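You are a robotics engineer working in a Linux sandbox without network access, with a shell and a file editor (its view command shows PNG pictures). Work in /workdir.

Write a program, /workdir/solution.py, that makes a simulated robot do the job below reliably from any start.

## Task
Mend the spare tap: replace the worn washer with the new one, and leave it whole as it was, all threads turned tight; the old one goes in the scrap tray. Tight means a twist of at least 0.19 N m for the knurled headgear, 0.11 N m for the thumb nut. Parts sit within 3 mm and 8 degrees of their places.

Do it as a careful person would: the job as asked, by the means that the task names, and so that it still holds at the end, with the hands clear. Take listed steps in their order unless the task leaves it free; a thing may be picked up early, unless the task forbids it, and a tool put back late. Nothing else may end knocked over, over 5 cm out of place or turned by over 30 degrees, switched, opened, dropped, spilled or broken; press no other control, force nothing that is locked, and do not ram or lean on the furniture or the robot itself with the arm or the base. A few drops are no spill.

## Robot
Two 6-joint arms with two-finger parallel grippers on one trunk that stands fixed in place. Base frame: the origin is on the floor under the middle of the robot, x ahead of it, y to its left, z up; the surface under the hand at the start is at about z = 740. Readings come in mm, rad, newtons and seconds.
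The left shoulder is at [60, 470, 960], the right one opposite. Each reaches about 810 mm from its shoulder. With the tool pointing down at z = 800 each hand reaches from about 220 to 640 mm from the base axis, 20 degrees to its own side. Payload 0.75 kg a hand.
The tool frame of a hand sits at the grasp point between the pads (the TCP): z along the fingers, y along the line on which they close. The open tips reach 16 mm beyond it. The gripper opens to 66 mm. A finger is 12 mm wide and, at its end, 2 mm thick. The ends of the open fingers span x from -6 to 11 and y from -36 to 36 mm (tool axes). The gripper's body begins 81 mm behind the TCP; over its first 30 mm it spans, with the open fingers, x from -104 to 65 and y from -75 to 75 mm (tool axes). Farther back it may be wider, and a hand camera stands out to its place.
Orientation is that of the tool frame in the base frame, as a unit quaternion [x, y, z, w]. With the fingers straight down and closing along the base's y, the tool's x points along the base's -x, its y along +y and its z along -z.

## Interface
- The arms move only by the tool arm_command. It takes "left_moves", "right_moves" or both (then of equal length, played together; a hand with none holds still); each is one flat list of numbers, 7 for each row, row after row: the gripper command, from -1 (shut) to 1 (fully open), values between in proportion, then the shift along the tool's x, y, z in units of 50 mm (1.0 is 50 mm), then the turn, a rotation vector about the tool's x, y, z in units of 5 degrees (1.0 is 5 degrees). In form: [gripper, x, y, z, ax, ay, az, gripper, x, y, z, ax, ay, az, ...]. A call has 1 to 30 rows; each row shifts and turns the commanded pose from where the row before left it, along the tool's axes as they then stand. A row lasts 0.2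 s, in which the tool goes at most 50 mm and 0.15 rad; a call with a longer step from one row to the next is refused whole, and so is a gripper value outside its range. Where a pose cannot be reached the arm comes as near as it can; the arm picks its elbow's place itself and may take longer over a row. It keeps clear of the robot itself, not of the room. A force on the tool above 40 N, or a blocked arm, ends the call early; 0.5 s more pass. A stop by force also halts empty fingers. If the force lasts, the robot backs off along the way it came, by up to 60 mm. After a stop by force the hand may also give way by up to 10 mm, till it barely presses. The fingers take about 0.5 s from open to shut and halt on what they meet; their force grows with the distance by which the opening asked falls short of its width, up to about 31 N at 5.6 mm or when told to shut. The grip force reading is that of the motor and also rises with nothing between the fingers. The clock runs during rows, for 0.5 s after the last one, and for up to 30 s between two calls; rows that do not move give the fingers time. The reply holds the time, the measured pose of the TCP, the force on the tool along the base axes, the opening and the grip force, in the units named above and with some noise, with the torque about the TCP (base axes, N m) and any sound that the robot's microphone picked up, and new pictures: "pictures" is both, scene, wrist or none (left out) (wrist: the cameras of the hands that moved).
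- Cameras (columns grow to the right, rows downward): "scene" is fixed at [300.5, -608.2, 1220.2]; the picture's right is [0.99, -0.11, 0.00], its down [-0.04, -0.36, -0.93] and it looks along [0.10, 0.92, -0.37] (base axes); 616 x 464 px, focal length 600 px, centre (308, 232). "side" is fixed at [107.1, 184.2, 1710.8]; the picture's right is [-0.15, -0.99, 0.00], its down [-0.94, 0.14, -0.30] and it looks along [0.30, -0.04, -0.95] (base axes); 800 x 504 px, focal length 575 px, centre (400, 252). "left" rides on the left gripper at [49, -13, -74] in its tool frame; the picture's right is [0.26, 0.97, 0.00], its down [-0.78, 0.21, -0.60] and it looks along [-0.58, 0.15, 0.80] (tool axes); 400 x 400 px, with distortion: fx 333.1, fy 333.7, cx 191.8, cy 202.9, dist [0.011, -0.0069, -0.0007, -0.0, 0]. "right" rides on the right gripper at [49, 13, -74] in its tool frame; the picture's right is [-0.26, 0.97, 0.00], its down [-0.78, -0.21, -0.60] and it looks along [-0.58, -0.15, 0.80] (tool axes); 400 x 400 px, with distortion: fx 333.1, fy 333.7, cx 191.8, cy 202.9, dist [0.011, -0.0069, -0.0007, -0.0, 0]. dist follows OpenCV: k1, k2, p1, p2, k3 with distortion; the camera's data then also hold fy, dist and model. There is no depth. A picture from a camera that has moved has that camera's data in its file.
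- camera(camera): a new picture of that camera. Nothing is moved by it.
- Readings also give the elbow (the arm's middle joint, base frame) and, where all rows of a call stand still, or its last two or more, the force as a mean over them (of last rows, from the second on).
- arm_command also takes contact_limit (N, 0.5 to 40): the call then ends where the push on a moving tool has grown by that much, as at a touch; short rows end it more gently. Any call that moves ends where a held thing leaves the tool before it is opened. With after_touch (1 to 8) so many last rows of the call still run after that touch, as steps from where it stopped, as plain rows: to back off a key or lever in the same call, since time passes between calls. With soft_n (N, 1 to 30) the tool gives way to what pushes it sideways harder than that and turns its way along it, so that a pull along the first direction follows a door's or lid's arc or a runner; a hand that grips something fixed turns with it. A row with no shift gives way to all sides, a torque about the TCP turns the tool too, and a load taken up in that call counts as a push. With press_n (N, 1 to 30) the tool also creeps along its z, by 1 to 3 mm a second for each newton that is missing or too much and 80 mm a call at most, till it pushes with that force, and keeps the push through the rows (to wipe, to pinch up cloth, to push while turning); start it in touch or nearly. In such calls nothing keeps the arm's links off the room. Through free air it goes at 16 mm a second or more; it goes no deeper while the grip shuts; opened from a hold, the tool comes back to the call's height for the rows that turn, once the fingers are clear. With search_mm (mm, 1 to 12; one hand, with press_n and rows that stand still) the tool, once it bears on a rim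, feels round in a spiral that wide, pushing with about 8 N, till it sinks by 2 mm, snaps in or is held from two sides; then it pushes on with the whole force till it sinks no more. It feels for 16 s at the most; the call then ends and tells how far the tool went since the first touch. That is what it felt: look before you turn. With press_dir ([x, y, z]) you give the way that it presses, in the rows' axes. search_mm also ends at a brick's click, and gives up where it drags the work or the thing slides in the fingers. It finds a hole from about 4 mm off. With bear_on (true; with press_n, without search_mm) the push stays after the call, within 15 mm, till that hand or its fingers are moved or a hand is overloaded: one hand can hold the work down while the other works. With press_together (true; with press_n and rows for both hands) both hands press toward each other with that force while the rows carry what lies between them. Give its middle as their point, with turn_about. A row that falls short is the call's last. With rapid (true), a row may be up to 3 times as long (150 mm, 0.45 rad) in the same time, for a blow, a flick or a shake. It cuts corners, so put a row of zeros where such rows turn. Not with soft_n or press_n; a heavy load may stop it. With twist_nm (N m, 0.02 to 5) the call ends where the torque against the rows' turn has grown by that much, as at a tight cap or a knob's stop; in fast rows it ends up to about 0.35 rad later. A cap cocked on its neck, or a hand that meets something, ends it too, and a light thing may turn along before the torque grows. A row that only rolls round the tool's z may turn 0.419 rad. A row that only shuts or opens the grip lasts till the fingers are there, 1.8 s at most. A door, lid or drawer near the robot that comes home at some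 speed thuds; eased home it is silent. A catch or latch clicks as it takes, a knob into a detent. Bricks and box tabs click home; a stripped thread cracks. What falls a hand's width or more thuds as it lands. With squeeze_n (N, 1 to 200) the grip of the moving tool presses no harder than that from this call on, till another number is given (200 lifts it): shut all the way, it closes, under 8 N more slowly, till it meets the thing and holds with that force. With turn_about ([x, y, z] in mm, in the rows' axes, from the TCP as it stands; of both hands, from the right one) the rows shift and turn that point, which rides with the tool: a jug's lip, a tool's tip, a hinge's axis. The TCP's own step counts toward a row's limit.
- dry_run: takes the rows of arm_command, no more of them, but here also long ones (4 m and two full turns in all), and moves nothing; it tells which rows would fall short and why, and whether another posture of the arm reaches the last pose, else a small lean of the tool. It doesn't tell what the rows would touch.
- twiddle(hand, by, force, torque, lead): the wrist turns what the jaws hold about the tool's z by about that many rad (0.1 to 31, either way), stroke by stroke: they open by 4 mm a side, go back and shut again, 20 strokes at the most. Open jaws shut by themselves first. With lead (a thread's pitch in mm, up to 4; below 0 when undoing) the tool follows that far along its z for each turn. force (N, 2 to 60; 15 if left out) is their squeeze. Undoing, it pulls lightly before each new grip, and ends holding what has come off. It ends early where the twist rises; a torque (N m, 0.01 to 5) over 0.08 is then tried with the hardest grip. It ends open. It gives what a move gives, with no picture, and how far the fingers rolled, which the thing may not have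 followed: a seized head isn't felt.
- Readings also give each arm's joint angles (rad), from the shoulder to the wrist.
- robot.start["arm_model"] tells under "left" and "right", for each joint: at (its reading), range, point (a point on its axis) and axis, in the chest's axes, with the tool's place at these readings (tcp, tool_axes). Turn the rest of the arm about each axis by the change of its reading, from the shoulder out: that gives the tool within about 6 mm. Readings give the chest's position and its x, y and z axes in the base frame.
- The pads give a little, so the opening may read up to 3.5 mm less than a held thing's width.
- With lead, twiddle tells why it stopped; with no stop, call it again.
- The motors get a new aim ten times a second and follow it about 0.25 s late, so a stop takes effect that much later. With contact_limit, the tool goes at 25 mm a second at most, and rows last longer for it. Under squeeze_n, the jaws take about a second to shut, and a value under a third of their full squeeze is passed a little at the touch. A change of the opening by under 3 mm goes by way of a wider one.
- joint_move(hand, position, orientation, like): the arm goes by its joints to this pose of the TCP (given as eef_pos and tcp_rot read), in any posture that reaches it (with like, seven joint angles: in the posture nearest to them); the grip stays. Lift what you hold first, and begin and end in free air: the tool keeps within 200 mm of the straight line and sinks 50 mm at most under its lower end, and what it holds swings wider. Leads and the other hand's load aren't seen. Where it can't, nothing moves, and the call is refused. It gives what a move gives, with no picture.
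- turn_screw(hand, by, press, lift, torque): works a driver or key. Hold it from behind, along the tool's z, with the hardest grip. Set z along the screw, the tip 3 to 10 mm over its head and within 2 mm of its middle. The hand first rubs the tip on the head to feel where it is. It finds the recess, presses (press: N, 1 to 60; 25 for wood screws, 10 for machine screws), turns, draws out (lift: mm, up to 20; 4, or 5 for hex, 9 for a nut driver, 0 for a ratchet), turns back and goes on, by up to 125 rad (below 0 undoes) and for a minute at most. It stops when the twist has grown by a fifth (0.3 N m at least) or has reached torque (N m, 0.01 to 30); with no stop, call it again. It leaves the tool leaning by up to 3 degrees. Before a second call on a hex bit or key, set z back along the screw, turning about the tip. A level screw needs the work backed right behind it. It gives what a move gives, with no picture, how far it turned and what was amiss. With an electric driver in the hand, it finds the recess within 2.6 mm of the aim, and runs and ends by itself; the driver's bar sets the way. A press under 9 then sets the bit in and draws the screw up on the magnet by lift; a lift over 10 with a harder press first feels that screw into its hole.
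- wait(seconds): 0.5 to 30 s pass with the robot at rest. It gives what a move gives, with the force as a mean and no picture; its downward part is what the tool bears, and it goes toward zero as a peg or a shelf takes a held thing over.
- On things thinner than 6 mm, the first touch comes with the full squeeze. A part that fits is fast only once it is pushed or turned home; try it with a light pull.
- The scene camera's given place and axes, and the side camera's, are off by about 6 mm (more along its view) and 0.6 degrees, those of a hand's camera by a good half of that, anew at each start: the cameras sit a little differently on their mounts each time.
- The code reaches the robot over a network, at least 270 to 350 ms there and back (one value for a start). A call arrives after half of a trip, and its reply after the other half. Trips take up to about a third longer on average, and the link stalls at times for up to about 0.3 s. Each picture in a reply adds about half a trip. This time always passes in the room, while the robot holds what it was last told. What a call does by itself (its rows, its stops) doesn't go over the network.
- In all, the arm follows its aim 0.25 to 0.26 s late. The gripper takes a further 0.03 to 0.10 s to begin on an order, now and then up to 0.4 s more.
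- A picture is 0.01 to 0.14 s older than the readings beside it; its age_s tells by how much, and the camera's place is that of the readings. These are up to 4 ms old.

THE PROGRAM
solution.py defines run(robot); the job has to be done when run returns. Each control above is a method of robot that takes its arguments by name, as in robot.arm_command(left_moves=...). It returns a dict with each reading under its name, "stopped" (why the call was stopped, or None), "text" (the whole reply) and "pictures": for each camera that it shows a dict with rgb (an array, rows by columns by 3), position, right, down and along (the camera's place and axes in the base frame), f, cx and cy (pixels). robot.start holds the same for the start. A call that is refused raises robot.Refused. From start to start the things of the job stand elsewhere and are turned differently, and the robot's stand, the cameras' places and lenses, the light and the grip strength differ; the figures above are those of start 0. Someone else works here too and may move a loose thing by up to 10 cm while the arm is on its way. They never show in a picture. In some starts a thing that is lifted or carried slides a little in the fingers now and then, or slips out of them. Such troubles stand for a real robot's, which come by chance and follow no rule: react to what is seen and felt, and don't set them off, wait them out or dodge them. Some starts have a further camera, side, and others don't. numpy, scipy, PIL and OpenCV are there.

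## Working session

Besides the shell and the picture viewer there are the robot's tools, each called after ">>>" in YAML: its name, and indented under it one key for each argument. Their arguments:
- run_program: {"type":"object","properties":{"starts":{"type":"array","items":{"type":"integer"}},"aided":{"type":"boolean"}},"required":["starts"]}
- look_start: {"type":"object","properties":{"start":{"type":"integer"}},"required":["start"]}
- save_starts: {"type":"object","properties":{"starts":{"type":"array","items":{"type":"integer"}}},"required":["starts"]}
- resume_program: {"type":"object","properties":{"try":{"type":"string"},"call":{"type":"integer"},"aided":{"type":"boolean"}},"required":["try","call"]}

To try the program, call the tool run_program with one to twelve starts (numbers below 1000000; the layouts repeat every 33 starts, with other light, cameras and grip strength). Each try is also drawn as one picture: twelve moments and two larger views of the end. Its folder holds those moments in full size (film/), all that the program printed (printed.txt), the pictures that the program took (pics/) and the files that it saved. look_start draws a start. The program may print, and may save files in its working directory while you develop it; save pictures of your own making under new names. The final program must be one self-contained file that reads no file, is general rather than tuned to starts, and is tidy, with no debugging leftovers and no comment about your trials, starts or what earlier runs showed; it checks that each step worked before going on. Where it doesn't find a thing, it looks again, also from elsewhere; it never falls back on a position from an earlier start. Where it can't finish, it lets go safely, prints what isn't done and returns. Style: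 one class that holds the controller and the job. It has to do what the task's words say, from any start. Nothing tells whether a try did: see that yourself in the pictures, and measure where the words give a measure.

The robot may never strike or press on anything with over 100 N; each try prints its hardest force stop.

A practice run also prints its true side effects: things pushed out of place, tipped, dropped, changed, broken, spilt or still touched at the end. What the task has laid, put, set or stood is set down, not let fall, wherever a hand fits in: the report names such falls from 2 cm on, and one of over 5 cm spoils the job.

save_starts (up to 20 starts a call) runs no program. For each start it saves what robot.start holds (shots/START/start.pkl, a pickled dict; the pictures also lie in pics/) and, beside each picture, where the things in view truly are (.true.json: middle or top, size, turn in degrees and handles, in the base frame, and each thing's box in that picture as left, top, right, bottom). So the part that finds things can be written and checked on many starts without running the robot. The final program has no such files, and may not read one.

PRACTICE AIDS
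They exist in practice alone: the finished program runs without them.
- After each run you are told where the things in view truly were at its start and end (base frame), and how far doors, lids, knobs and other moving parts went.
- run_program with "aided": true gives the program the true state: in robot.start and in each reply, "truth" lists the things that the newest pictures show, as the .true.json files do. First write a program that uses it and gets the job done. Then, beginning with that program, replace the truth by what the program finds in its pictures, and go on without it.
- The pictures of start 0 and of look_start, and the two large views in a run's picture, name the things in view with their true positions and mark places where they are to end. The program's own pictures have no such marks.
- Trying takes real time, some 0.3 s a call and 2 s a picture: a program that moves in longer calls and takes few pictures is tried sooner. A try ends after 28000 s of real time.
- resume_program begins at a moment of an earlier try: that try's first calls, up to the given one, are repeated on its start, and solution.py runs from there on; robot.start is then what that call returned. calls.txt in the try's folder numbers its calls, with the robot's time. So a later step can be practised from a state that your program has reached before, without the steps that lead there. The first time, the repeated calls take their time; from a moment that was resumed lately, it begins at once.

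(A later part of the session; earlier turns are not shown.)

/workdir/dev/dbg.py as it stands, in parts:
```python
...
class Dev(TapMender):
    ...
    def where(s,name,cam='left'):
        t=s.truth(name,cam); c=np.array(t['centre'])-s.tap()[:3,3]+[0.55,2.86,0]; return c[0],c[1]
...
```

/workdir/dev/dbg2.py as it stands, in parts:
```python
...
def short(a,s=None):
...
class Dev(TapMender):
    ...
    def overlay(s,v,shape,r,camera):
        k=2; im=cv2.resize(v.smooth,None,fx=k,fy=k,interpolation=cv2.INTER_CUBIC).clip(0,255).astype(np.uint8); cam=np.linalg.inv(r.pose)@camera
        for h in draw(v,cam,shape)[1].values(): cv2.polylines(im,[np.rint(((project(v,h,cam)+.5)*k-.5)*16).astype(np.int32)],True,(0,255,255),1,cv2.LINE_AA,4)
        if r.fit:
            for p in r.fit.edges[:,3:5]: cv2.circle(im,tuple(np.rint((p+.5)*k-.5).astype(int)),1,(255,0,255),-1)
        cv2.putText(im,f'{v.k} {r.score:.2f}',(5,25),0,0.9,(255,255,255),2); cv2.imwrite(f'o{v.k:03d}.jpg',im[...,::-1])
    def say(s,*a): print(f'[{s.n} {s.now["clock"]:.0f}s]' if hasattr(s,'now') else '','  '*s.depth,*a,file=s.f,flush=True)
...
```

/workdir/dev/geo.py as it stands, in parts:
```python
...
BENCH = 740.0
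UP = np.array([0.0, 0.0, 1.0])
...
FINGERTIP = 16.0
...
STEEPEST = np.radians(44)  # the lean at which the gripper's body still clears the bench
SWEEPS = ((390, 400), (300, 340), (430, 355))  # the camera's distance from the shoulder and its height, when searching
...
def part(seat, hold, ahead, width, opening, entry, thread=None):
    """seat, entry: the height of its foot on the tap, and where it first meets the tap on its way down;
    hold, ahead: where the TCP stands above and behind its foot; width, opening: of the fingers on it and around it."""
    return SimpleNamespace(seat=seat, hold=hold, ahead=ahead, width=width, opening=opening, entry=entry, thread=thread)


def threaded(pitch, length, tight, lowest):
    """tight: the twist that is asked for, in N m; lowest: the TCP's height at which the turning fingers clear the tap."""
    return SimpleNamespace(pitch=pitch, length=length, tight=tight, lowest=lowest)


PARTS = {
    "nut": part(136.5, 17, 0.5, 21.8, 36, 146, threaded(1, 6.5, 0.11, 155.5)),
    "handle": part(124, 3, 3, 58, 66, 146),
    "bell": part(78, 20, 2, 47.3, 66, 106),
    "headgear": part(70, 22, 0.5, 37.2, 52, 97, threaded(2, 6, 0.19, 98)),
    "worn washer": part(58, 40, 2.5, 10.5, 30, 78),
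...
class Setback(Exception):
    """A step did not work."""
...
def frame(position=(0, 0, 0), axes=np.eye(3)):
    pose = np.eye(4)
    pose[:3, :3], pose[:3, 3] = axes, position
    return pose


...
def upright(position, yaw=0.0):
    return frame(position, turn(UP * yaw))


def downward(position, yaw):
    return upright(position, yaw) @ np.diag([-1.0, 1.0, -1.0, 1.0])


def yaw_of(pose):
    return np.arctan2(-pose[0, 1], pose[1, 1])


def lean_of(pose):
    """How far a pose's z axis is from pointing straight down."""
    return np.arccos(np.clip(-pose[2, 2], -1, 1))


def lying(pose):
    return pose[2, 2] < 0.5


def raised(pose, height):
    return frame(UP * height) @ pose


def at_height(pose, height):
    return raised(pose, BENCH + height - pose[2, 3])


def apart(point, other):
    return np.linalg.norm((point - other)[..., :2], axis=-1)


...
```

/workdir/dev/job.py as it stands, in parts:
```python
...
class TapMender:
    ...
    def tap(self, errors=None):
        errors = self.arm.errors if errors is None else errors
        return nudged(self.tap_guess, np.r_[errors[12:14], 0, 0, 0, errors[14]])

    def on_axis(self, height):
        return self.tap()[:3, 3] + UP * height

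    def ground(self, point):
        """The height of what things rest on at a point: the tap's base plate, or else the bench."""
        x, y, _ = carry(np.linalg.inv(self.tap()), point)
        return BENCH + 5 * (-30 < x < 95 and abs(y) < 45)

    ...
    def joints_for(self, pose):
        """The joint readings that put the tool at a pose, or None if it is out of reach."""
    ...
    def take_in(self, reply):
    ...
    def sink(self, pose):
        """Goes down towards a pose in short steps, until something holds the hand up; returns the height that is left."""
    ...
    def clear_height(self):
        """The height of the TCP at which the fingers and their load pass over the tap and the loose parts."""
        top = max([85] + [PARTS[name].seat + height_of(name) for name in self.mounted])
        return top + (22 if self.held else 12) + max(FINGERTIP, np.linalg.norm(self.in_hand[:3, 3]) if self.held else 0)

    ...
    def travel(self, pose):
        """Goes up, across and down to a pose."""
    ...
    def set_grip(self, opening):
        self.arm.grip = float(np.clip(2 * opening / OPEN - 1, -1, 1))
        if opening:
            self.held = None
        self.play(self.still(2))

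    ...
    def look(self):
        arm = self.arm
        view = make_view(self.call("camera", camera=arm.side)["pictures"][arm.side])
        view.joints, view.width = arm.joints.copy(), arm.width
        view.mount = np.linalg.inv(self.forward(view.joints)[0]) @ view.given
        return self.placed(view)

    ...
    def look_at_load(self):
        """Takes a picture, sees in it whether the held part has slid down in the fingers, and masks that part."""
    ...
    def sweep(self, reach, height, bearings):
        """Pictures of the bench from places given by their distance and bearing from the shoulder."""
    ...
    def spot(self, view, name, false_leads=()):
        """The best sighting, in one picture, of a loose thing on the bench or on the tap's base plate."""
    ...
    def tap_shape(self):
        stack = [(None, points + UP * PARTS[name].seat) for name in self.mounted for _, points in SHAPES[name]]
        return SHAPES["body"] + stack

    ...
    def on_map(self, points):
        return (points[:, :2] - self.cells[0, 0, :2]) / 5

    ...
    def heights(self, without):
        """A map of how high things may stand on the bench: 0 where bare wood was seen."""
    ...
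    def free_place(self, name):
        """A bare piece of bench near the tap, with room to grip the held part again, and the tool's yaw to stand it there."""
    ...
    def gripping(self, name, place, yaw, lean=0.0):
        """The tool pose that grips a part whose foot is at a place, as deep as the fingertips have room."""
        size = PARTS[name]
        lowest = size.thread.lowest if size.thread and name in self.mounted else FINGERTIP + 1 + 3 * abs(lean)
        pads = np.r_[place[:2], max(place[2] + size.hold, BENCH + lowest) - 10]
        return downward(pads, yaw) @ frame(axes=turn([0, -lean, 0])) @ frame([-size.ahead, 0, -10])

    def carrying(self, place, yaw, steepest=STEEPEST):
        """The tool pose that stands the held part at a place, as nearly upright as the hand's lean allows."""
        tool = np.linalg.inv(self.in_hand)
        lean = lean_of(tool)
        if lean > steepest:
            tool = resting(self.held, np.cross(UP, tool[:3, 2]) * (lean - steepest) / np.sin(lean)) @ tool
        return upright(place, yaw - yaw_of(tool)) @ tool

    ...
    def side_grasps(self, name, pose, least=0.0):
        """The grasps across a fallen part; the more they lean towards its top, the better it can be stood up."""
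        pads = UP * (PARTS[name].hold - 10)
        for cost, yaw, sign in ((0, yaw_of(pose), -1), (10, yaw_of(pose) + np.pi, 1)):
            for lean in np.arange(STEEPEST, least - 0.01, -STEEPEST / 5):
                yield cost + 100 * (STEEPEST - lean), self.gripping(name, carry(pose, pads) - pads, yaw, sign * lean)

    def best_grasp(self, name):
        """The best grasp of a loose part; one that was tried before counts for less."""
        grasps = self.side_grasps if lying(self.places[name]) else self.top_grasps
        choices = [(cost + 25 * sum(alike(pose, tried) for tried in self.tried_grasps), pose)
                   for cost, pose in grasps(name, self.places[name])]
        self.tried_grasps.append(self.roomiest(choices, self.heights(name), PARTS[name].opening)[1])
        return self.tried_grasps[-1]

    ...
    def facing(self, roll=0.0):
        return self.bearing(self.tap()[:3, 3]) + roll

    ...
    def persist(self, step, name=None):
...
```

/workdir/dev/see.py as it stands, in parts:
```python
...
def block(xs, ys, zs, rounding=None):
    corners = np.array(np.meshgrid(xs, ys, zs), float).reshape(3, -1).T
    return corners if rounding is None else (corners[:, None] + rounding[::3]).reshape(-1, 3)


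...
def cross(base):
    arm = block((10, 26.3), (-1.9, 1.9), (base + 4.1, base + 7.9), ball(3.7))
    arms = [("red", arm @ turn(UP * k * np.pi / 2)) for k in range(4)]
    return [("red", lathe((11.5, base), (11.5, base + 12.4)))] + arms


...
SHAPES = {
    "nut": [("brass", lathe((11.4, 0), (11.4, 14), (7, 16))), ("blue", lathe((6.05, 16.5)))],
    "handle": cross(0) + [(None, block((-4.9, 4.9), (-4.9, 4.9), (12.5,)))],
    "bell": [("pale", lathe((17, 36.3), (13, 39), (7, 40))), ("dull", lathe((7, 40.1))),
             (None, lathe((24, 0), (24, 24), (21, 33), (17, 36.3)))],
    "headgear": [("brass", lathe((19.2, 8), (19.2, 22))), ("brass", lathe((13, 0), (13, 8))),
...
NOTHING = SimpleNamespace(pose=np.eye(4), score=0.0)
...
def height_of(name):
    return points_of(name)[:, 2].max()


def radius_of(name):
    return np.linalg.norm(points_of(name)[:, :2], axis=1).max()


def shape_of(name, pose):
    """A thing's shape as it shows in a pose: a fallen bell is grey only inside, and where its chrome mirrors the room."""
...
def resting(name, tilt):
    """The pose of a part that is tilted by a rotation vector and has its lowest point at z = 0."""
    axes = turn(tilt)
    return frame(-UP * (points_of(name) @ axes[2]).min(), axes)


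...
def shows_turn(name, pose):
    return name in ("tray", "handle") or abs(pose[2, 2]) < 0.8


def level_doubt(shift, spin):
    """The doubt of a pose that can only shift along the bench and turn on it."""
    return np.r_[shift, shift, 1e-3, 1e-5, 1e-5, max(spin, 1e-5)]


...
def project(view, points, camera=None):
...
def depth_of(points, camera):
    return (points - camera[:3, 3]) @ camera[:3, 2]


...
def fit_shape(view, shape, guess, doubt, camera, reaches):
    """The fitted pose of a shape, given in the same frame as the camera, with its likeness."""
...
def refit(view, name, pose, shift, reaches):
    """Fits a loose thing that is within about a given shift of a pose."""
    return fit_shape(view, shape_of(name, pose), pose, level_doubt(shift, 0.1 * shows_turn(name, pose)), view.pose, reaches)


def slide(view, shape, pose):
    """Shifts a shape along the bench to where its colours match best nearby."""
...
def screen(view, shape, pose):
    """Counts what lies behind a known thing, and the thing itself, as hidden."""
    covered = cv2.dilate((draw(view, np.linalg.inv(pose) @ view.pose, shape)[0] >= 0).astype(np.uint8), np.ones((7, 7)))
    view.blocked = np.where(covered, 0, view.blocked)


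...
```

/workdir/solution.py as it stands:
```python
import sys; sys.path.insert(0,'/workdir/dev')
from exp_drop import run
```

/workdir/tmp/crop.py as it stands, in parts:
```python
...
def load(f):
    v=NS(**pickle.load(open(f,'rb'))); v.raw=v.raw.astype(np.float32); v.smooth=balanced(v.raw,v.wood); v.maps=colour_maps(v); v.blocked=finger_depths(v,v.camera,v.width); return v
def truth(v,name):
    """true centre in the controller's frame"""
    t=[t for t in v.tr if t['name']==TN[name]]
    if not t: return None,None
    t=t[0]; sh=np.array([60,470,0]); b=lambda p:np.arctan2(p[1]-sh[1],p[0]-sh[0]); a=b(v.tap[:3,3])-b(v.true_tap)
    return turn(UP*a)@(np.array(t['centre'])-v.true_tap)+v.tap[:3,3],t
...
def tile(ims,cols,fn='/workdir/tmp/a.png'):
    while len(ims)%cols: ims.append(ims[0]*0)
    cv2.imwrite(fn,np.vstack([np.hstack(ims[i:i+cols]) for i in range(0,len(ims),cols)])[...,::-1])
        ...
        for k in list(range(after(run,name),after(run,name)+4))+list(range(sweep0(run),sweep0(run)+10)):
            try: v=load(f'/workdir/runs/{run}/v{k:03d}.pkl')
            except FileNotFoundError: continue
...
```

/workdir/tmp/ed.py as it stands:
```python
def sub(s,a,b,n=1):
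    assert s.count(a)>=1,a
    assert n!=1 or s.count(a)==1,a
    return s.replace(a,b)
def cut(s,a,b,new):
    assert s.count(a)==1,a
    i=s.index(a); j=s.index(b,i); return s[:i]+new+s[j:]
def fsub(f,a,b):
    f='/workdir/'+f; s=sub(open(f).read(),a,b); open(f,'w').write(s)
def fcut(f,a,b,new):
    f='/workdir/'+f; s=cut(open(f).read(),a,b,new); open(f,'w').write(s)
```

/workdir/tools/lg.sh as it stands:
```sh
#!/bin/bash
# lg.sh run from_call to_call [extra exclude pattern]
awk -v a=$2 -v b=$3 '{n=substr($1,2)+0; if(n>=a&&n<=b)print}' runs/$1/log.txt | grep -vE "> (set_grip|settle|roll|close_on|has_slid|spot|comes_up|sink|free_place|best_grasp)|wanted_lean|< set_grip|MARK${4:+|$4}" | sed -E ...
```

```bash
cd /workdir; cat > tmp/e2.py <<'E'
from ed import *
G,J='dev/geo.py','dev/job.py'
fcut(G,'def part(','def threaded','''def part(seat, entry, hold, ahead, waist, width, opening, thread=None):
    """seat, entry: the height of its foot on the tap, and where it first meets the tap on its way down;
    hold, ahead: where the TCP stands above and behind its foot; waist: how far up it is gripped when it has fallen over;
    width, opening: of the fingers on it and around it."""
    return SimpleNamespace(seat=seat, entry=entry, hold=hold, ahead=ahead, waist=waist, width=width, opening=opening,
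                           thread=thread)


''')
fcut(G,'    "nut": part(','}','''    "nut": part(136.5, 146, 17, 0.5, 8, 21.8, 36, threaded(1, 6.5, 0.11, 155.5)),
    "handle": part(124, 146, 3, 3, 6, 58, 66),
    "bell": part(78, 106, 20, 2, 15, 47.3, 66),
    "headgear": part(70, 97, 22, 0.5, 16, 37.2, 52, threaded(2, 6, 0.19, 98)),
    "worn washer": part(58, 78, 40, 2.5, 30, 10.5, 30),
    "new washer": part(58, 78, 40, 2.5, 30, 10.5, 30),
''')
fsub(G,'''STEEPEST = np.radians(44)  # the lean at which the gripper's body still clears the bench
''','''STEEPEST = np.radians(44)  # the lean at which the gripper's body still clears the bench
LEANS = np.radians([50, 10, 44])  # the most that a loaded hand may lean: camera down, sideways, camera up
''')
fsub(J,'''np.linspace(-75, 75, 11), (-81,))
    wrist = block((-50, 0, 50), (-50, 0, 50), (-130, -170, -210))''','''np.linspace(-75, 75, 11), (-81, -111))
    wrist = block(np.linspace(-50, 50, 5), np.linspace(-50, 50, 5), (-135, -160, -185, -210))''')
fcut(J,'    def sweep(','    def spot(','''    def sweep(self, reach, height, bearings):
        """Tool poses that look down on the bench from a given distance and bearings from the shoulder."""
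        for bearing in bearings:
            out, slope = np.array([np.cos(bearing), np.sin(bearing), 0]), 0.21
            along, right = out * np.sin(slope) - UP * np.cos(slope), np.cross(UP, out)
            camera = frame(self.arm.points[1] + reach * out, np.c_[right, np.cross(along, right), along])
            yield at_height(camera, height) @ np.linalg.inv(self.camera_mount)

    def pictures(self, poses):
        for pose in poses:
            if self.joints_for(pose) is not None:
                self.travel(pose)
                yield self.look_at_load() if self.held else self.look()

''')
fcut(J,'''        """Looks over the whole bench for a loose thing."""''','''                best = max(best, self.spot''','''        """Looks over the whole bench, and closely around the tap, for a loose thing."""
        best, above = NOTHING, self.on_axis(max(self.clear_height(), 175))
        rounds = [self.sweep(*sweep, self.facing(np.array([0, 0.28, -0.28, -0.56, 0.56]))) for sweep in SWEEPS]
        rounds.insert(1, [downward(above, self.facing(roll)) @ frame([65, 0, 0]) for roll in (-2.3, -0.75, 0.75, 2.3)])
        self.places.pop(name, None)
        for poses, enough in zip(rounds, (0.72, 0.72, 0.62, 0.45)):
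            for view in self.pictures(poses):
''')
fsub(J,'list(self.sweep(reach, height, np.radians([-20, -34, -48, -62, -76])))','list(self.pictures(self.sweep(reach, height, np.radians([-20, -34, -48, -62, -76]))))')
fsub(J,'''            seen.score -= 0.05 * lying(seen.pose) + 0.2 * sum(apart(seen.pose[:3, 3], lead) < 25 for lead in false_leads)
''','''            seen.score -= (0.12 if name == "bell" else 0.05) * lying(seen.pose)
            seen.score -= 0.2 * sum(apart(seen.pose[:3, 3], lead) < 25 for lead in false_leads)
''')
fcut(J,'''        things = [(self.tap_shape(), self.tap())]''','    def roomiest','''        if without in self.places:
            heights[apart(self.cells, self.places[without][:3, 3]) < radius_of(without) + 12] = 0
        things = [(self.tap_shape(), self.tap())] + [(SHAPES[name], pose) for name, pose in self.places.items() if name != without]
        known = np.zeros(sheet.shape)
        for points in (carry(pose, points) for shape, pose in things for _, points in shape):
            hull = cv2.convexHull(np.rint(self.on_map(points)).astype(np.int32))
            known = np.maximum(known, cv2.fillConvexPoly(np.zeros(sheet.shape), hull, points[:, 2].max() - BENCH))
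        return np.where(known > 0, known, heights)

''')
fsub(J,'cost + 2 * depth.max() + 0.1 * depth.sum(), pose','cost + 2 * depth.max() + 0.03 * (depth ** 2).sum(), pose')
fcut(J,'''        lowest = size.thread.lowest if''','''        return downward(pads''','''        lowest = self.ground(place) + FINGERTIP + 1 + 3 * abs(lean)
        if size.thread and name in self.mounted:
            lowest = BENCH + size.thread.lowest
        pads = np.r_[place[:2], max(place[2] + size.hold, lowest) - 10]
''')
fcut(J,'    def carrying(','    def wanted_lean','''    def carrying(self, place, yaw, steepest=np.pi):
        """The tool pose that stands the held part at a place, as nearly upright as the hand's lean allows."""
        tool = np.linalg.inv(self.in_hand)
        lean = lean_of(tool)
        steepest = min(steepest, np.interp(tool[2, 0] / (np.sin(lean) + 1e-9), (-1, 0, 1), LEANS))
        if lean > steepest:
            tool = resting(self.held, np.cross(UP, tool[:3, 2]) * (lean - steepest) / np.sin(lean)) @ tool
        return upright(place, yaw - yaw_of(tool)) @ tool

    def close_on(self, name, pose):
        self.set_grip(0)
        in_hand = np.linalg.inv(self.tool()) @ pose
        by_its_ends = abs(in_hand[1, 2]) > 0.7
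        if abs(self.arm.width - (height_of(name) if by_its_ends else PARTS[name].width)) > 4:
            self.set_grip(PARTS[name].opening)
            raise Setback(f"the fingers missed the {name}")
        self.held, self.in_hand, self.held_width = name, in_hand, self.arm.width

''')
fcut(J,'    def side_grasps(','    def best_grasp','''    def side_grasps(self, name, pose, least=-STEEPEST):
        """The grasps across a fallen part; the more they lean towards its top, the better it can be stood up.
        Where there is no room for these, a short part can be taken by its ends."""
        size, ways = PARTS[name], [(0, 0, -1), (10, np.pi, 1)]
        if height_of(name) < size.opening - 15:
            ways += [(120, np.pi / 2, -1), (120, -np.pi / 2, -1)]
        place = carry(pose, UP * size.waist) - UP * (size.hold - 10)
        for cost, angle, sign in ways:
            for lean in np.arange(STEEPEST, least - 0.01, -STEEPEST / 5):
                yield cost + 100 * (STEEPEST - lean), self.gripping(name, place, yaw_of(pose) + angle, sign * lean)

''')
fsub(J,'''        doubt = level_doubt(3, 0.1 * shows_turn(name, self.places[name]))
        seen = fit_shape(view, SHAPES[name], self.places[name], doubt, view.pose, (12, 6, 3, 2))
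''','''        seen = refit(view, name, self.places[name], 1, (12, 6, 3, 2))
''')
fsub(J,'''fit_shape(closed, SHAPES[name], seen.pose, doubt / 2, closed.pose, (5, 3, 2)).pose''','''refit(closed, name, seen.pose, 0.5, (5, 3, 2)).pose''')
fsub(J,'refit(view, name, self.places[name], 5, (10, 6, 3, 2))','refit(view, name, self.places[name], 1.5, (10, 6, 3, 2))')
fcut('dev/see.py','def refit(','def slide(','''def refit(view, name, pose, unsure, reaches):
    """Fits a loose thing that rests near a pose."""
    doubt = unsure * level_doubt(3, 0.1 * shows_turn(name, pose))
    return fit_shape(view, shape_of(name, pose), pose, doubt, view.pose, reaches)


''')
fsub(J,'''        if self.sink(raised(pose, -2)) > 20:
''','''        if self.sink(raised(pose, -2)) > 20:
            self.cluttered.append(place)
''')
fsub(J,'for attempt in range(10):','for attempt in range(14):')
fsub('dev/dbg2.py',"""        for fn in ('fit_shape',):""","""        def w2(view,name,pose,*a):
            r=see.refit(view,name,pose,*a)
            if hasattr(view,'k'): s.overlay(view,shape_of(name,pose),r,view.pose); s.say('· refit',view.k,short(r,s))
            return r
        job.refit=w2
        for fn in ('fit_shape',):""")
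fsub('dev/dbg2.py',"QUIET={","QUIET={'ground','pictures',")
fsub('dev/dbg3.py',"list(s.sweep(reach,height,s.bearing(s.tap()[:3,3])+np.array([0,0.28,-0.28,-0.56,0.56])))","list(s.pictures(s.sweep(reach,height,s.bearing(s.tap()[:3,3])+np.array([0,0.28,-0.28,-0.56,0.56]))))")
E
cd tmp; python e2.py; mkdir -p old; for f in geo see job; do cp ${f}_053.py old/$f.py; done; cat > reg.py <<'E'
import sys,glob,pickle,numpy as np
sys.path.insert(0,sys.argv[1])
from job import *
out={}
for run in sorted(glob.glob('/workdir/runs/052_*')+glob.glob('/workdir/runs/055_*')):
    marks=[l.split('MARK')[1].split() for l in open(run+'/log.txt') if 'MARK' in l]
    for m in marks[:11]:
        if m[0]=='withdraw': continue
        name=' '.join(m[1:-1]).strip("(',)"); s=TapMender.__new__(TapMender); s.__dict__.update(pickle.load(open(f'{run}/state_{m[-1]}.pkl','rb')))
        if not hasattr(s,'bare') or not hasattr(s,'stood'): continue
        s.tried_grasps=[]
        try:
            if m[0]=='put_on' and name in s.places: p=s.best_grasp(name); r=np.r_[p[:2,3],np.degrees([yaw_of(p),lean_of(p)])]
            elif m[0]=='take_off' and name in('nut','bell','headgear'):
                s.held=name; s.mounted=[x for x in s.mounted if x!=name]; s.in_hand=np.linalg.inv(s.gripping(name,s.on_axis(0),0))@upright(s.on_axis(0)); p,y=s.free_place(name); r=np.r_[p[:2],np.degrees(y),0]
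            else: continue
        except Setback as e: r=np.zeros(4)
        out[run[-11:],m[0],name]=r
pickle.dump(out,open(sys.argv[2],'wb'))
E
(python reg.py /workdir/tmp/old r_old.pkl & python reg.py /workdir/dev r_new.pkl; wait); python - <<'E'
import pickle,numpy as np
a,b=[pickle.load(open(f,'rb')) for f in('r_old.pkl','r_new.pkl')]
print(len(a))
for k in a:
    if abs(a[k]-b[k]).max()>2: print(k,a[k].round(),b[k].round())
E
```

```text
16
('55_start103', 'take_off', 'headgear') [310.  95.  34.   0.] [310.  95. -86.   0.]
('55_start103', 'put_on', 'headgear') [311.  96.  34.   0.] [311.  95. -86.   0.]
('55_start110', 'take_off', 'bell') [ 500.  305. -111.    0.] [490. 330. -93.   0.]
```

```bash
cd /workdir; cat > dev/rec.py <<'E'
from dbg2 import *
import glob
def run(robot):
    n=os.getcwd().split('start')[-1].split('_')[0]; clock=robot.start['clock']
    special={'110':('055_start110/state_33.pkl','nut','take_off'),'103':('055_start103/state_268.pkl','headgear','put_on')}
    if n in special:
        state,name,step=special[n]
        e=Dev(robot,'/workdir/runs/'+state); e.take_in(robot.start); e.arm.aim=e.arm.joints+SAG; e.arm.grip=-1
        e.places.pop(name,None); e.mounted=[m for m in e.mounted if m!=name]
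    else:
        c=[(abs(float(l.split()[1][:-2])-clock),l) for l in open(f'/workdir/runs/056_start{n}/log.txt') if 'MARK dropped' in l]
        w=min(c)[1].split(); name=' '.join(w[4:-1]); e=Dev(robot,f'/workdir/runs/056_start{n}/state_{w[-1]}.pkl'); e.take_in(robot.start)
        step='take_off' if name=='worn washer' else 'put_on'
    e.upset.add(name); e.topic=name
    try:
        e.persist(getattr(e,step),name); print('OK')
    except Setback as t: print('FAILED',t)
    except Exception: e.say(traceback.format_exc()); print(traceback.format_exc()[-500:])
    print('calls',e.n,'looks',e.k)
E
printf "import sys; sys.path.insert(0,'/workdir/dev')\nfrom rec import run\n" > solution.py; for d in runs/056*; do echo $d $(grep "MARK dropped" $d/log.txt | sed 's/.*dropped //'); done; grep -c . runs/056_start6/calls.txt; sed -n 128,134p runs/056_start1/calls.txt; grep "MARK dropped bell" runs/056_start1/log.txt
```

```text
runs/056_start1 nut 89 handle 115 bell 141 headgear 184 worn washer 197 new washer 227
runs/056_start12 nut 90
runs/056_start17 nut 94 handle 118 bell 142 headgear 193 worn washer 218 new washer 251
runs/056_start20 nut 93 handle 119 bell 143 headgear 188 worn washer 201 new washer 230
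runs/056_start23 nut 90 handle 116 bell 142 headgear 190 worn washer 214 new washer 243
runs/056_start29 nut 96 handle 121 bell 147 headgear 200 worn washer 228 new washer 259
runs/056_start30 nut 105 handle 130 bell 155 headgear 205 worn washer 230 new washer 258
runs/056_start4 nut 99 handle 124 bell 137 headgear 153 worn washer 166 new washer 197
runs/056_start6 nut 99 handle 127 bell 154 headgear 201 worn washer 226 new washer 255
runs/056_start9 nut 91 handle 114 bell 138 headgear 184 worn washer 209 new washer 238
276
128 314.5 s arm_command
129 316.9 s arm_command
130 321.5 s arm_command
131 326.7 s arm_command
132 328.4 s arm_command
133 332.3 s arm_command
134 332.7 s camera
[141 354s]  MARK dropped bell 141
```

>>> resume_program:
  try: "054_start110"
  call: 85
  aided: true

```text
start 110: the program ran to its end; ended at 1932 s after 753 calls; force stops 0; side effects: none; picture: runs/057_start110/film.png
truly, at the start (base frame, mm): new washer middle [401.0, 10.0, 759.0], turned -33.0 degrees; bell cover middle [336.0, 100.0, 838.0], turned -90.0 degrees; cross handle middle [336.0, 100.0, 870.0], turned -90.0 degrees; thumb nut middle [336.0, 100.0, 885.0], turned -90.0 degrees; scrap top [391.0, 265.0, 744.0], turned -88.0 degrees; red tin middle [291.0, -235.0, 763.0], turned 0.0 degrees; scrap tray middle [391.0, 265.0, 753.0], turned -88.0 degrees; yellow tin middle [471.0, -235.0, 763.0], turned 0.0 degrees; tap leaflet middle [629.0, 86.0, 873.0], turned -97.0 degrees
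truly, at the end (base frame, mm): new washer middle [401.0, 10.0, 759.0], turned -33.0 degrees; bell cover middle [336.0, 100.0, 838.0], turned -90.0 degrees; cross handle middle [336.0, 100.0, 870.0], turned -90.0 degrees; knurled headgear middle [336.0, 100.0, 848.0], turned -90.0 degrees; thumb nut middle [335.0, 128.0, 758.0], turned 80.0 degrees; scrap top [391.0, 265.0, 744.0], turned -88.0 degrees; scrap tray middle [391.0, 265.0, 753.0], turned -88.0 degrees; tap leaflet middle [629.0, 86.0, 873.0], turned -97.0 degrees; long spoon middle [234.0, -451.0, 757.0], turned -90.0 degrees; spoon rest middle [234.0, -448.0, 748.0], turned -90.0 degrees; rice rack middle [331.0, -375.0, 755.0], turned -90.0 degrees; divider middle [341.0, -541.0, 755.0], turned -30.0 degrees; red tin middle [291.0, -235.0, 763.0], turned 0.0 degrees; tiffin frame middle [446.0, -450.0, 820.0], turned -90.0 degrees; yellow tin middle [471.0, -235.0, 763.0], turned 0.0 degrees
Setback: the nut is nowhere to be seen.
Setback: the nut is nowhere to be seen.
Setback: the nut is nowhere to be seen.
Setback: the nut is nowhere to be seen.
Setback: the nut is nowhere to be seen.
Setback: the nut is nowhere to be seen.
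Setback: the nut is nowhere to be seen.
Setback: the nut is nowhere to be seen.
Setback: the nut is nowhere to be seen.
Setback: the nut is nowhere to be seen.
Setback: the nut is nowhere to be seen.
Setback: the nut is nowhere to be seen.
Setback: the nut is nowhere to be seen.
Setback: the nut is nowhere to be seen.
FAILED a step keeps failing
calls 786 looks 364
```

>>> resume_program:
  try: "054_start103"
  call: 288
  aided: true

```text
start 103: the program ran to its end; ended at 1572 s after 437 calls; force stops 0; side effects: none; picture: runs/058_start103/film.png
truly, at the start (base frame, mm): new washer middle [339.0, 35.0, 759.0], turned 17.0 degrees; bell cover middle [386.0, 150.0, 838.0], turned -90.0 degrees; cross handle middle [386.0, 150.0, 870.0], turned -90.0 degrees; thumb nut middle [386.0, 150.0, 885.0], turned -90.0 degrees; scrap top [441.0, 315.0, 744.0], turned -88.0 degrees; red tin middle [341.0, -185.0, 763.0], turned 0.0 degrees; scrap tray middle [441.0, 315.0, 753.0], turned -88.0 degrees; yellow tin middle [521.0, -185.0, 763.0], turned 0.0 degrees; tap leaflet middle [645.0, 119.0, 873.0], turned -99.0 degrees; rice rack middle [381.0, -325.0, 755.0], turned -90.0 degrees
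truly, at the end (base frame, mm): new washer middle [386.0, 149.0, 817.0], turned 30.0 degrees; bell cover middle [339.0, 341.0, 760.0], turned -70.0 degrees; cross handle middle [334.0, 252.0, 762.0], turned -69.0 degrees; knurled headgear middle [536.0, 433.0, 729.0], turned -166.0 degrees; thumb nut middle [332.0, 255.0, 748.0], turned 5.0 degrees; worn washer middle [442.0, 314.0, 763.0], turned -68.0 degrees; scrap top [442.0, 313.0, 744.0], turned -88.0 degrees; scrap tray middle [442.0, 313.0, 753.0], turned -88.0 degrees; tap leaflet middle [645.0, 119.0, 873.0], turned -99.0 degrees; long spoon middle [284.0, -401.0, 757.0], turned -90.0 degrees; spoon rest middle [284.0, -398.0, 748.0], turned -90.0 degrees; divider middle [391.0, -491.0, 755.0], turned -30.0 degrees; rice rack middle [381.0, -325.0, 755.0], turned -90.0 degrees; tiffin frame middle [496.0, -400.0, 820.0], turned -90.0 degrees; red tin middle [341.0, -185.0, 763.0], turned 0.0 degrees
Setback: the headgear needs a better grip.
Setback: the headgear needs a better grip.
Setback: the headgear needs a better grip.
Setback: the headgear needs a better grip.
Setback: the headgear needs a better grip.
Setback: the headgear needs a better grip.
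Setback: the headgear needs a better grip.
Setback: the headgear needs a better grip.
Setback: the headgear needs a better grip.
Setback: the headgear needs a better grip.
Setback: the headgear is not where it was seen.
Setback: the fingers missed the headgear.
Setback: the fingers missed the headgear.
Setback: the fingers missed the headgear.
FAILED a step keeps failing
calls 705 looks 138
```

>>> resume_program:
  try: "056_start1"
  call: 141
  aided: true

```text
start 1: the program ran to its end; ended at 567 s after 94 calls; force stops 0; side effects: none; picture: runs/059_start1/film.png
truly, at the start (base frame, mm): new washer middle [454.0, 12.0, 759.0], turned 89.0 degrees; bell cover middle [336.0, 100.0, 838.0], turned -90.0 degrees; cross handle middle [336.0, 100.0, 870.0], turned -90.0 degrees; thumb nut middle [336.0, 100.0, 885.0], turned -90.0 degrees; scrap top [391.0, 265.0, 744.0], turned -88.0 degrees; scrap tray middle [391.0, 265.0, 753.0], turned -88.0 degrees; red tin middle [291.0, -235.0, 763.0], turned 0.0 degrees; yellow tin middle [471.0, -235.0, 763.0], turned 0.0 degrees; tap leaflet middle [633.0, 81.0, 873.0], turned -101.0 degrees
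truly, at the end (base frame, mm): new washer middle [454.0, 12.0, 759.0], turned 89.0 degrees; bell cover middle [337.0, 99.0, 838.0], turned 171.0 degrees; cross handle middle [290.0, 178.0, 746.0], turned 66.0 degrees; knurled headgear middle [336.0, 100.0, 848.0], turned -90.0 degrees; thumb nut middle [323.0, 204.0, 748.0], turned 144.0 degrees; scrap top [397.0, 264.0, 744.0], turned -83.0 degrees; scrap tray middle [397.0, 264.0, 753.0], turned -83.0 degrees; tap leaflet middle [633.0, 81.0, 873.0], turned -101.0 degrees; long spoon middle [234.0, -451.0, 757.0], turned -90.0 degrees; spoon rest middle [234.0, -448.0, 748.0], turned -90.0 degrees; rice rack middle [331.0, -375.0, 755.0], turned -90.0 degrees; divider middle [341.0, -541.0, 755.0], turned -30.0 degrees; red tin middle [291.0, -235.0, 763.0], turned 0.0 degrees; tiffin frame middle [446.0, -450.0, 820.0], turned -90.0 degrees; yellow tin middle [471.0, -235.0, 763.0], turned 0.0 degrees
Setback: the bell needs a better grip.
OK
calls 235 looks 51
```

>>> resume_program:
  try: "056_start23"
  call: 142
  aided: true

```text
start 23: the program ran to its end; ended at 667 s after 123 calls; force stops 0; side effects: none; picture: runs/060_start23/film.png
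truly, at the start (base frame, mm): new washer middle [329.0, 55.0, 759.0], turned 132.0 degrees; bell cover middle [336.0, 150.0, 838.0], turned -90.0 degrees; cross handle middle [336.0, 150.0, 870.0], turned -90.0 degrees; thumb nut middle [336.0, 150.0, 885.0], turned -90.0 degrees; scrap top [391.0, 315.0, 744.0], turned -88.0 degrees; tiffin frame middle [446.0, -400.0, 820.0], turned -90.0 degrees; divider middle [341.0, -491.0, 755.0], turned -30.0 degrees; sauce cup middle [511.0, -525.0, 754.0], turned -90.0 degrees; long spoon middle [234.0, -401.0, 757.0], turned -90.0 degrees; rice rack middle [331.0, -325.0, 755.0], turned -90.0 degrees; spoon rest middle [234.0, -398.0, 748.0], turned -90.0 degrees; tiffin leaflet middle [685.0, -400.0, 873.0], turned -90.0 degrees; scrap tray middle [391.0, 315.0, 753.0], turned -88.0 degrees; yellow tin middle [471.0, -185.0, 763.0], turned 0.0 degrees; red tin middle [291.0, -185.0, 763.0], turned 0.0 degrees
truly, at the end (base frame, mm): new washer middle [329.0, 55.0, 759.0], turned 132.0 degrees; bell cover middle [367.0, 23.0, 764.0], turned 119.0 degrees; cross handle middle [280.0, 8.0, 746.0], turned -91.0 degrees; knurled headgear middle [336.0, 150.0, 848.0], turned -90.0 degrees; thumb nut middle [302.0, 83.0, 748.0], turned 151.0 degrees; scrap top [391.0, 315.0, 744.0], turned -88.0 degrees; red tin middle [291.0, -185.0, 763.0], turned 0.0 degrees; long spoon middle [234.0, -401.0, 757.0], turned -90.0 degrees; yellow tin middle [471.0, -185.0, 763.0], turned 0.0 degrees; rice rack middle [331.0, -325.0, 755.0], turned -90.0 degrees; spoon rest middle [234.0, -398.0, 748.0], turned -90.0 degrees; divider middle [341.0, -491.0, 755.0], turned -30.0 degrees; tiffin frame middle [446.0, -400.0, 820.0],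 turned -90.0 degrees; scrap tray middle [391.0, 315.0, 753.0], turned -88.0 degrees
Setback: the bell needs a better grip.
Setback: the arm was stopped on its way.
Setback: the arm was stopped on its way.
Setback: the arm was stopped on its way.
Setback: the arm was stopped on its way.
Setback: the arm was stopped on its way.
Setback: the arm was stopped on its way.
Setback: the arm was stopped on its way.
Setback: the arm was stopped on its way.
Setback: the arm was stopped on its way.
Setback: the arm was stopped on its way.
Setback: the arm was stopped on its way.
Setback: the arm was stopped on its way.
Setback: the arm was stopped on its way.
FAILED a step keeps failing
calls 265 looks 56
```

```bash
cd /workdir; tools/lg.sh 058_start103 268 345 "trim|look_at_load|> (stayed|look_past|stand |approach|back_off|recover|let_down|set_aside|stand_on_bench)|< (spot|best_grasp|look_past|approach|stayed)" | head -70; echo ....; tools/lg.sh 060_start23 215 232 "trim|look_at_load" | head -30; grep '!!' runs/060_start23/log.txt | head -2 | cut -c1-600
```

```text
268 > put_on headgear
268 > fetch headgear
269 > search headgear
270 move [0.01 1.36 -0.31] <[-35.22 32.62 311.14] y-57> j-0.22 F[-4.6 5.6 -3.1] Mz -0.02 w 65.9
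271 look 34 headgear [-16.3 -158.2] z-18.0 y-86.0 t108
272 move [-2.69 -0.21 2.29] <[-25.89 -138.48 122.7] y-59> j-0.01 F[-1.4 2.6 -0.8] Mz -0.01 w 65.9
273 move [-1.89 -0.73 8.02] <[-26.67 -137.93 89.02] y-59> j-0.01 F[6.6 -9.2 -0.7] Mz -0.03 w 65.9
274 look 35 headgear [-16.3 -158.2] z-18.0 y-86.0 t108
274 refit 35 {pose=<[-34.3 -126.68 25.58] y-59 l[27.96 -46.87]> score=0.95}
276 move [-0.97 0.37 1.74] <[-24.49 -141.87 104.78] y-59> j-0.01 F[0.5 -0.4 1.3] Mz -0.01 w 51.8
277 move [-0.1 -2.03 2.8] <[-25.3 -139.54 27.71] y-59> j-0.01 F[-1.3 2. 0.5] Mz -0.01 w 51.8
278 look 36 headgear [-16.3 -158.2] z-18.0 y-86.0 t108
278 refit 36 {pose=<[-34.55 -126.06 25.58] y-59 l[28.04 -46.82]> score=0.97}
283 < close_on in_hand [15.6 -0.16 6.89] tilt [-56.67 0.09] part <[-34.55 -126.06 25.58] y-59 l[28.04 -46.82]> w 37.0 
284 look 37 headgear [-16.3 -157.2] z-18.0 y-86.0 t108
284 refit 37 {pose=<[-34.41 -125.46 25.58] y-59 l[27.89 -46.91]> score=0.97}
285 move [1.59 -1.63 7.64] <[-27.45 -138.52 47.06] y-59> j-0.01 F[6. -9.3 -4.2] Mz 0.0 w 37.0
286 look 38 headgear [-17.3 -155.2] z-2.0 y-85.0 t108
286 X put_on the headgear needs a better grip
287 look 39 headgear [-17.3 -155.2] z-2.0 y-85.0 t108
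288 look 40 headgear [-17.3 -155.2] z-2.0 y-85.0 t108
289 move [0.23 -0.31 3.52] <[-27.66 -138.25 132.82] y-59> j-0.01 F[2.2 -4.6 -1.1] Mz 0.01 w 37.0
289 > put_on headgear
289 < free_place (array([525., 360., 740.]), np.float64(0.8150432750913734)) 
290 move [2.87 -0.93 -4.44] <[163.67 118.46 174.24] y47> j1.28 F[-10.9 4.5 -3.4] Mz -0.03 w 37.0
291 look 41 headgear [180.5 134.] z134.0 y-10.0 t97
292 move [1.9 1.71 1.3] <[139.73 206.14 135.1] y47> j2.08 F[1.4 -1.4 -3.6] Mz 0.01 w 37.0
293 move [1.54 -0.13 -1.41] <[140.09 207.77 62.86] y47> j2.27 F[-4.6 1.7 -0.1] Mz 0.03 w 37.0
294 move [0.41 -0. 0.25] <[141.14 207.7 35.21] y47> j2.35 F[-0.2 -0.8 -2.6] Mz 0.16 w 37.0
295 move [0.96 0.24 0.57] <[140.6 207.43 30.89] y47> j2.36 F[-3.5 2. -1.6] Mz -0.06 w 37.0
296 move [0.07 -0.54 -0.42] <[141.45 208.15 28.4] y47> j2.37 F[-3.3 1.8 -1.] Mz -0.02 w 37.0
297 move [-1.3 -0.15 -3.63] <[142.73 207.72 28.15] y47> j2.37 F[-3.3 0.5 1.8] Mz 0.05 w 37.0
298 move [-1.44 -0.14 -3.54] <[142.85 207.7 28.06] y47> j2.37 F[-2.9 1.2 1.3] Mz 0.01 w 37.0
299 move [-2.01 0.15 -3.53] <[143.44 207.4 28.05] y46> j2.37 F[0.8 -1.9 -1.3] Mz 0.12 w 37.0
300 move [-2.23 0.27 -3.53] <[143.63 207.31 28.05] y47> j2.37 F[0.7 -1.1 -0.4] Mz 0.13 w 37.0
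300 < sink 3.53 
302 move [-1.82 0.49 -1.61] <[145.52 206.52 59.43] y47> j2.30 F[0.8 -2.1 -1.8] Mz 0.11 w 51.8
302 > fetch headgear
304 move [-0.83 0.01 -0.55] <[146.43 206.52 125.53] y47> j2.13 F[1.2 -0.8 -2.1] Mz 0.01 w 65.9
305 move [-0.89 0.18 2.64] <[134.2 190.89 122.36] y62> j1.37 F[11. -2.6 -1.6] Mz 0.01 w 65.9
306 move [-0.93 0.47 -3.81] <[134.2 190.64 90.81] y62> j1.37 F[0.6 -1.2 0.8] Mz 0.06 w 65.9
307 look 42 headgear [185.3 248.] z-20.0 y16.0 t108
307 refit 42 {pose=<[143.77 204.56 -0.] y47 l[0. -0.]> score=0.10}
308 move [2.05 -0.22 0.76] <[132.18 190.87 124.24] y62> j1.37 F[-3.3 0.4 -0.9] Mz 0.01 w 65.9
309 move [-0.64 0.99 -2.08] <[177.18 237.92 127.07] y49> j0.90 F[-9. 0.9 -1.] Mz 0.02 w 65.9
310 move [-2.75 0.15 -1.37] <[179.24 238.74 97.96] y49> j0.89 F[8.3 0.3 -0.3] Mz -0.11 w 65.9
311 look 43 headgear [185.3 248.] z-20.0 y16.0 t108
311 refit 43 {pose=<[161.15 220.93 25.59] y49 l[35.98 41.04]> score=0.94}
313 move [0.06 0.85 1.66] <[173.46 234.21 104.43] y49> j0.90 F[-1.6 -0.8 -2.6] Mz 0.04 w 51.8
314 move [-2.27 1.28 -1.79] <[175.72 233.78 31.89] y48> j0.85 F[5.8 0.1 -1.] Mz -0.07 w 51.8
315 look 44 headgear [185.3 248.] z-20.0 y16.0 t108
315 refit 44 {pose=<[161.26 221.36 25.59] y49 l[35.92 41.09]> score=0.94}
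318 < close_on in_hand [16.44 -0.38 9.58] tilt [-57.3 -0.06] part <[161.26 221.36 25.59] y49 l[35.92 41.09]> w 37.0 
319 look 45 headgear [185.3 248.] z-20.0 y17.0 t108
319 refit 45 {pose=<[160.86 221.22 25.59] y49 l[35.91 41.1]> score=0.93}
320 move [1.34 -0.9 3.89] <[171.96 236.43 50.76] y49> j0.87 F[7.1 0.4 -3.] Mz 0.02 w 37.0
321 look 46 headgear [183.3 249.] z1.0 y16.0 t109
321 X put_on the headgear needs a better grip
322 look 47 headgear [183.3 249.] z1.0 y16.0 t109
323 look 48 headgear [183.3 249.] z1.0 y16.0 t109
324 move [0.85 -0.48 1.3] <[171.14 236.87 137.1] y49> j0.92 F[1.1 0.1 -1.8] Mz -0.04 w 37.0
324 > put_on headgear
324 < free_place (array([525., 360., 740.]), np.float64(0.8150432750913734)) 
325 move [0.68 0.71 -1.05] <[71.16 206.56 171.09] y47> j1.21 F[2.5 -0.2 -1.1] Mz -0.04 w 37.0
326 look 49 headgear [87.6 223.] z138.0 y-69.0 t85
327 move [1.34 -1.65 0.43] <[138.86 208.33 137.94] y47> j2.08 F[1.9 -1.7 -2.3] Mz 0.03 w 37.0
328 move [2.42 -2.62 0.44] <[137.93 209.22 61.99] y47> j2.27 F[-4.1 2.5 -2.8] Mz -0.06 w 37.0
329 move [-0.21 -1.82 -1.15] <[140.43 208.36 37.6] y47> j2.33 F[-0.9 0.3 -0.7] Mz -0.1 w 37.0
330 move [1. -3.04 1.87] <[139.19 209.6 34.09] y47> j2.35 F[-2.6 2.2 -2.] Mz -0.05 w 37.0
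331 move [-1.27 -1.28 -0.02] <[141.4 207.86 32.48] y47> j2.35 F[4.1 -2.3 -4.1] Mz -0.07 w 37.0
....
215 look 48 bell [36.9 -125.4] z-11.0 y119.0 t131
215 > recover bell
215 > back_off
216 move [-0.56 -1.54 10.3] <[-149.62 -153.55 163.69] y-119> j-0.88 F[-0.4 -1.5 0.1] Mz 0.07 w 66.0
216 > put_on bell
216 > fetch bell
216 > approach bell
217 < best_grasp <[-153.06 -169.81 20.] y61 l[0. 0.]> 
218 move [-0.76 0.43 5.6] <[-148.66 -154.42 168.4] y-119> j-0.88 F[2.3 -6.7 0.8] Mz 0.04 w 66.0
219 move [-0.78 -3.2 10.22] <[-159.44 -179.93 163.78] y62> j2.30 F[0.2 -0.6 -0.9] Mz 0.0 w 66.0
220 !! arm_command {'left hand out of reach, approached as far as the arm can': "row 4 (row 4: the arm would meet the robot's body; short by 5.0 mm an
220 X approach the arm was stopped on its way
220 X fetch the arm was stopped on its way
220 X put_on the arm was stopped on its way
221 look 49 bell [36.9 -125.4] z-11.0 y119.0 t131
221 > recover bell
221 > back_off
222 move [1.01 0.7 15.39] <[-161.15 -178.43 158.6] y61> j2.29 F[0.9 -5.3 0.3] Mz 0.12 w 66.0
222 > put_on bell
222 > fetch bell
222 > approach bell
223 < best_grasp <[-154.98 -173.31 20.] y-119 l[0. 0.]> 
224 move [0.16 0.74 7.67] <[-161.29 -179.23 166.33] y61> j2.29 F[1.5 -5.5 2.1] Mz 0.07 w 66.0
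225 move [3.56 -3.07 7.98] <[-151.3 -157.29 166.02] y-119> j-0.88 F[-0.9 2.6 -2.2] Mz 0.1 w 66.0
226 !! arm_command {'left hand out of reach, approached as far as the arm can': "row 4 (row 4: the arm would meet the robot's body; short by 4.0 mm an
226 X approach the arm was stopped on its way
226 X fetch the arm was stopped on its way
226 X put_on the arm was stopped on its way
227 look 50 bell [36.9 -125.4] z-11.0 y119.0 t131
227 > recover bell
[190 488s]        !! arm_command {'left hand out of reach, approached as far as the arm can': "row 5 (row 5: the arm would meet the robot's body; short by 19.0 mm and 0.0 rad)"}
[196 503s]        !! arm_command {'left hand out of reach, approached as far as the arm can': "row 5 (row 5: the arm would meet the robot's body; short by 18.0 mm and 0.0 rad)"}
```

```bash
cd /workdir/tmp; grep -E "< spot" ../runs/057_start110/log.txt | head -20 | sed -E 's/.*score=//' | tr '\n' ' '; cat > s1.py <<'E'
from crop import *
ims=[]
run=sys.argv[1]
for k in map(int,sys.argv[2].split(',')):
    v=load(f'/workdir/runs/{run}/v{k:03d}.pkl'); c,t=truth(v,sys.argv[3])
    if c is None: c=v.tap[:3,3]+[0,28,18]
    else: print(t)
    shape=SHAPES['body'][2:]+[(None,p+UP*PARTS[n].seat) for n in v.mounted for _,p in SHAPES[n]]; screen(v,shape,v.tap)
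    p=project(v,c); s=60*333/depth_of(c,v.pose); M=np.array([[120/s,0,120-p[0]*120/s],[0,120/s,120-p[1]*120/s]])
    im=cv2.warpAffine(v.smooth,M,(240,240),flags=cv2.INTER_CUBIC).clip(0,255).astype(np.uint8)
    m=cv2.warpAffine(np.dstack([v.maps['brass'],v.maps['brass'],np.isfinite(v.blocked)*1.0]).astype(np.float32)*255,M,(240,240)).clip(0,255).astype(np.uint8)
    cv2.putText(im,str(k),(2,12),0,0.4,(255,255,0),1); ims.append(np.vstack([im,m]))
tile(ims,6)
E
python s1.py 057_start110 18,20,24,25,26,27 nut | tail -1
```

```text
0.35}  0.39}  0.41}  0.00}  0.25}  0.57}  0.68}  0.52}  0.00}  0.36}  0.36}  0.00}  0.00}  0.00}  0.06}  0.20}  0.31}  0.18}  0.00}  0.26}  {'name': 'thumb nut', 'centre': [335.0, 128.0, 758.0], 'size': [23.0, 23.0, 16.0], 'yaw': 80.0, 'tilt': 90, 'foot_top_z': [745.0, 770.0]}
```

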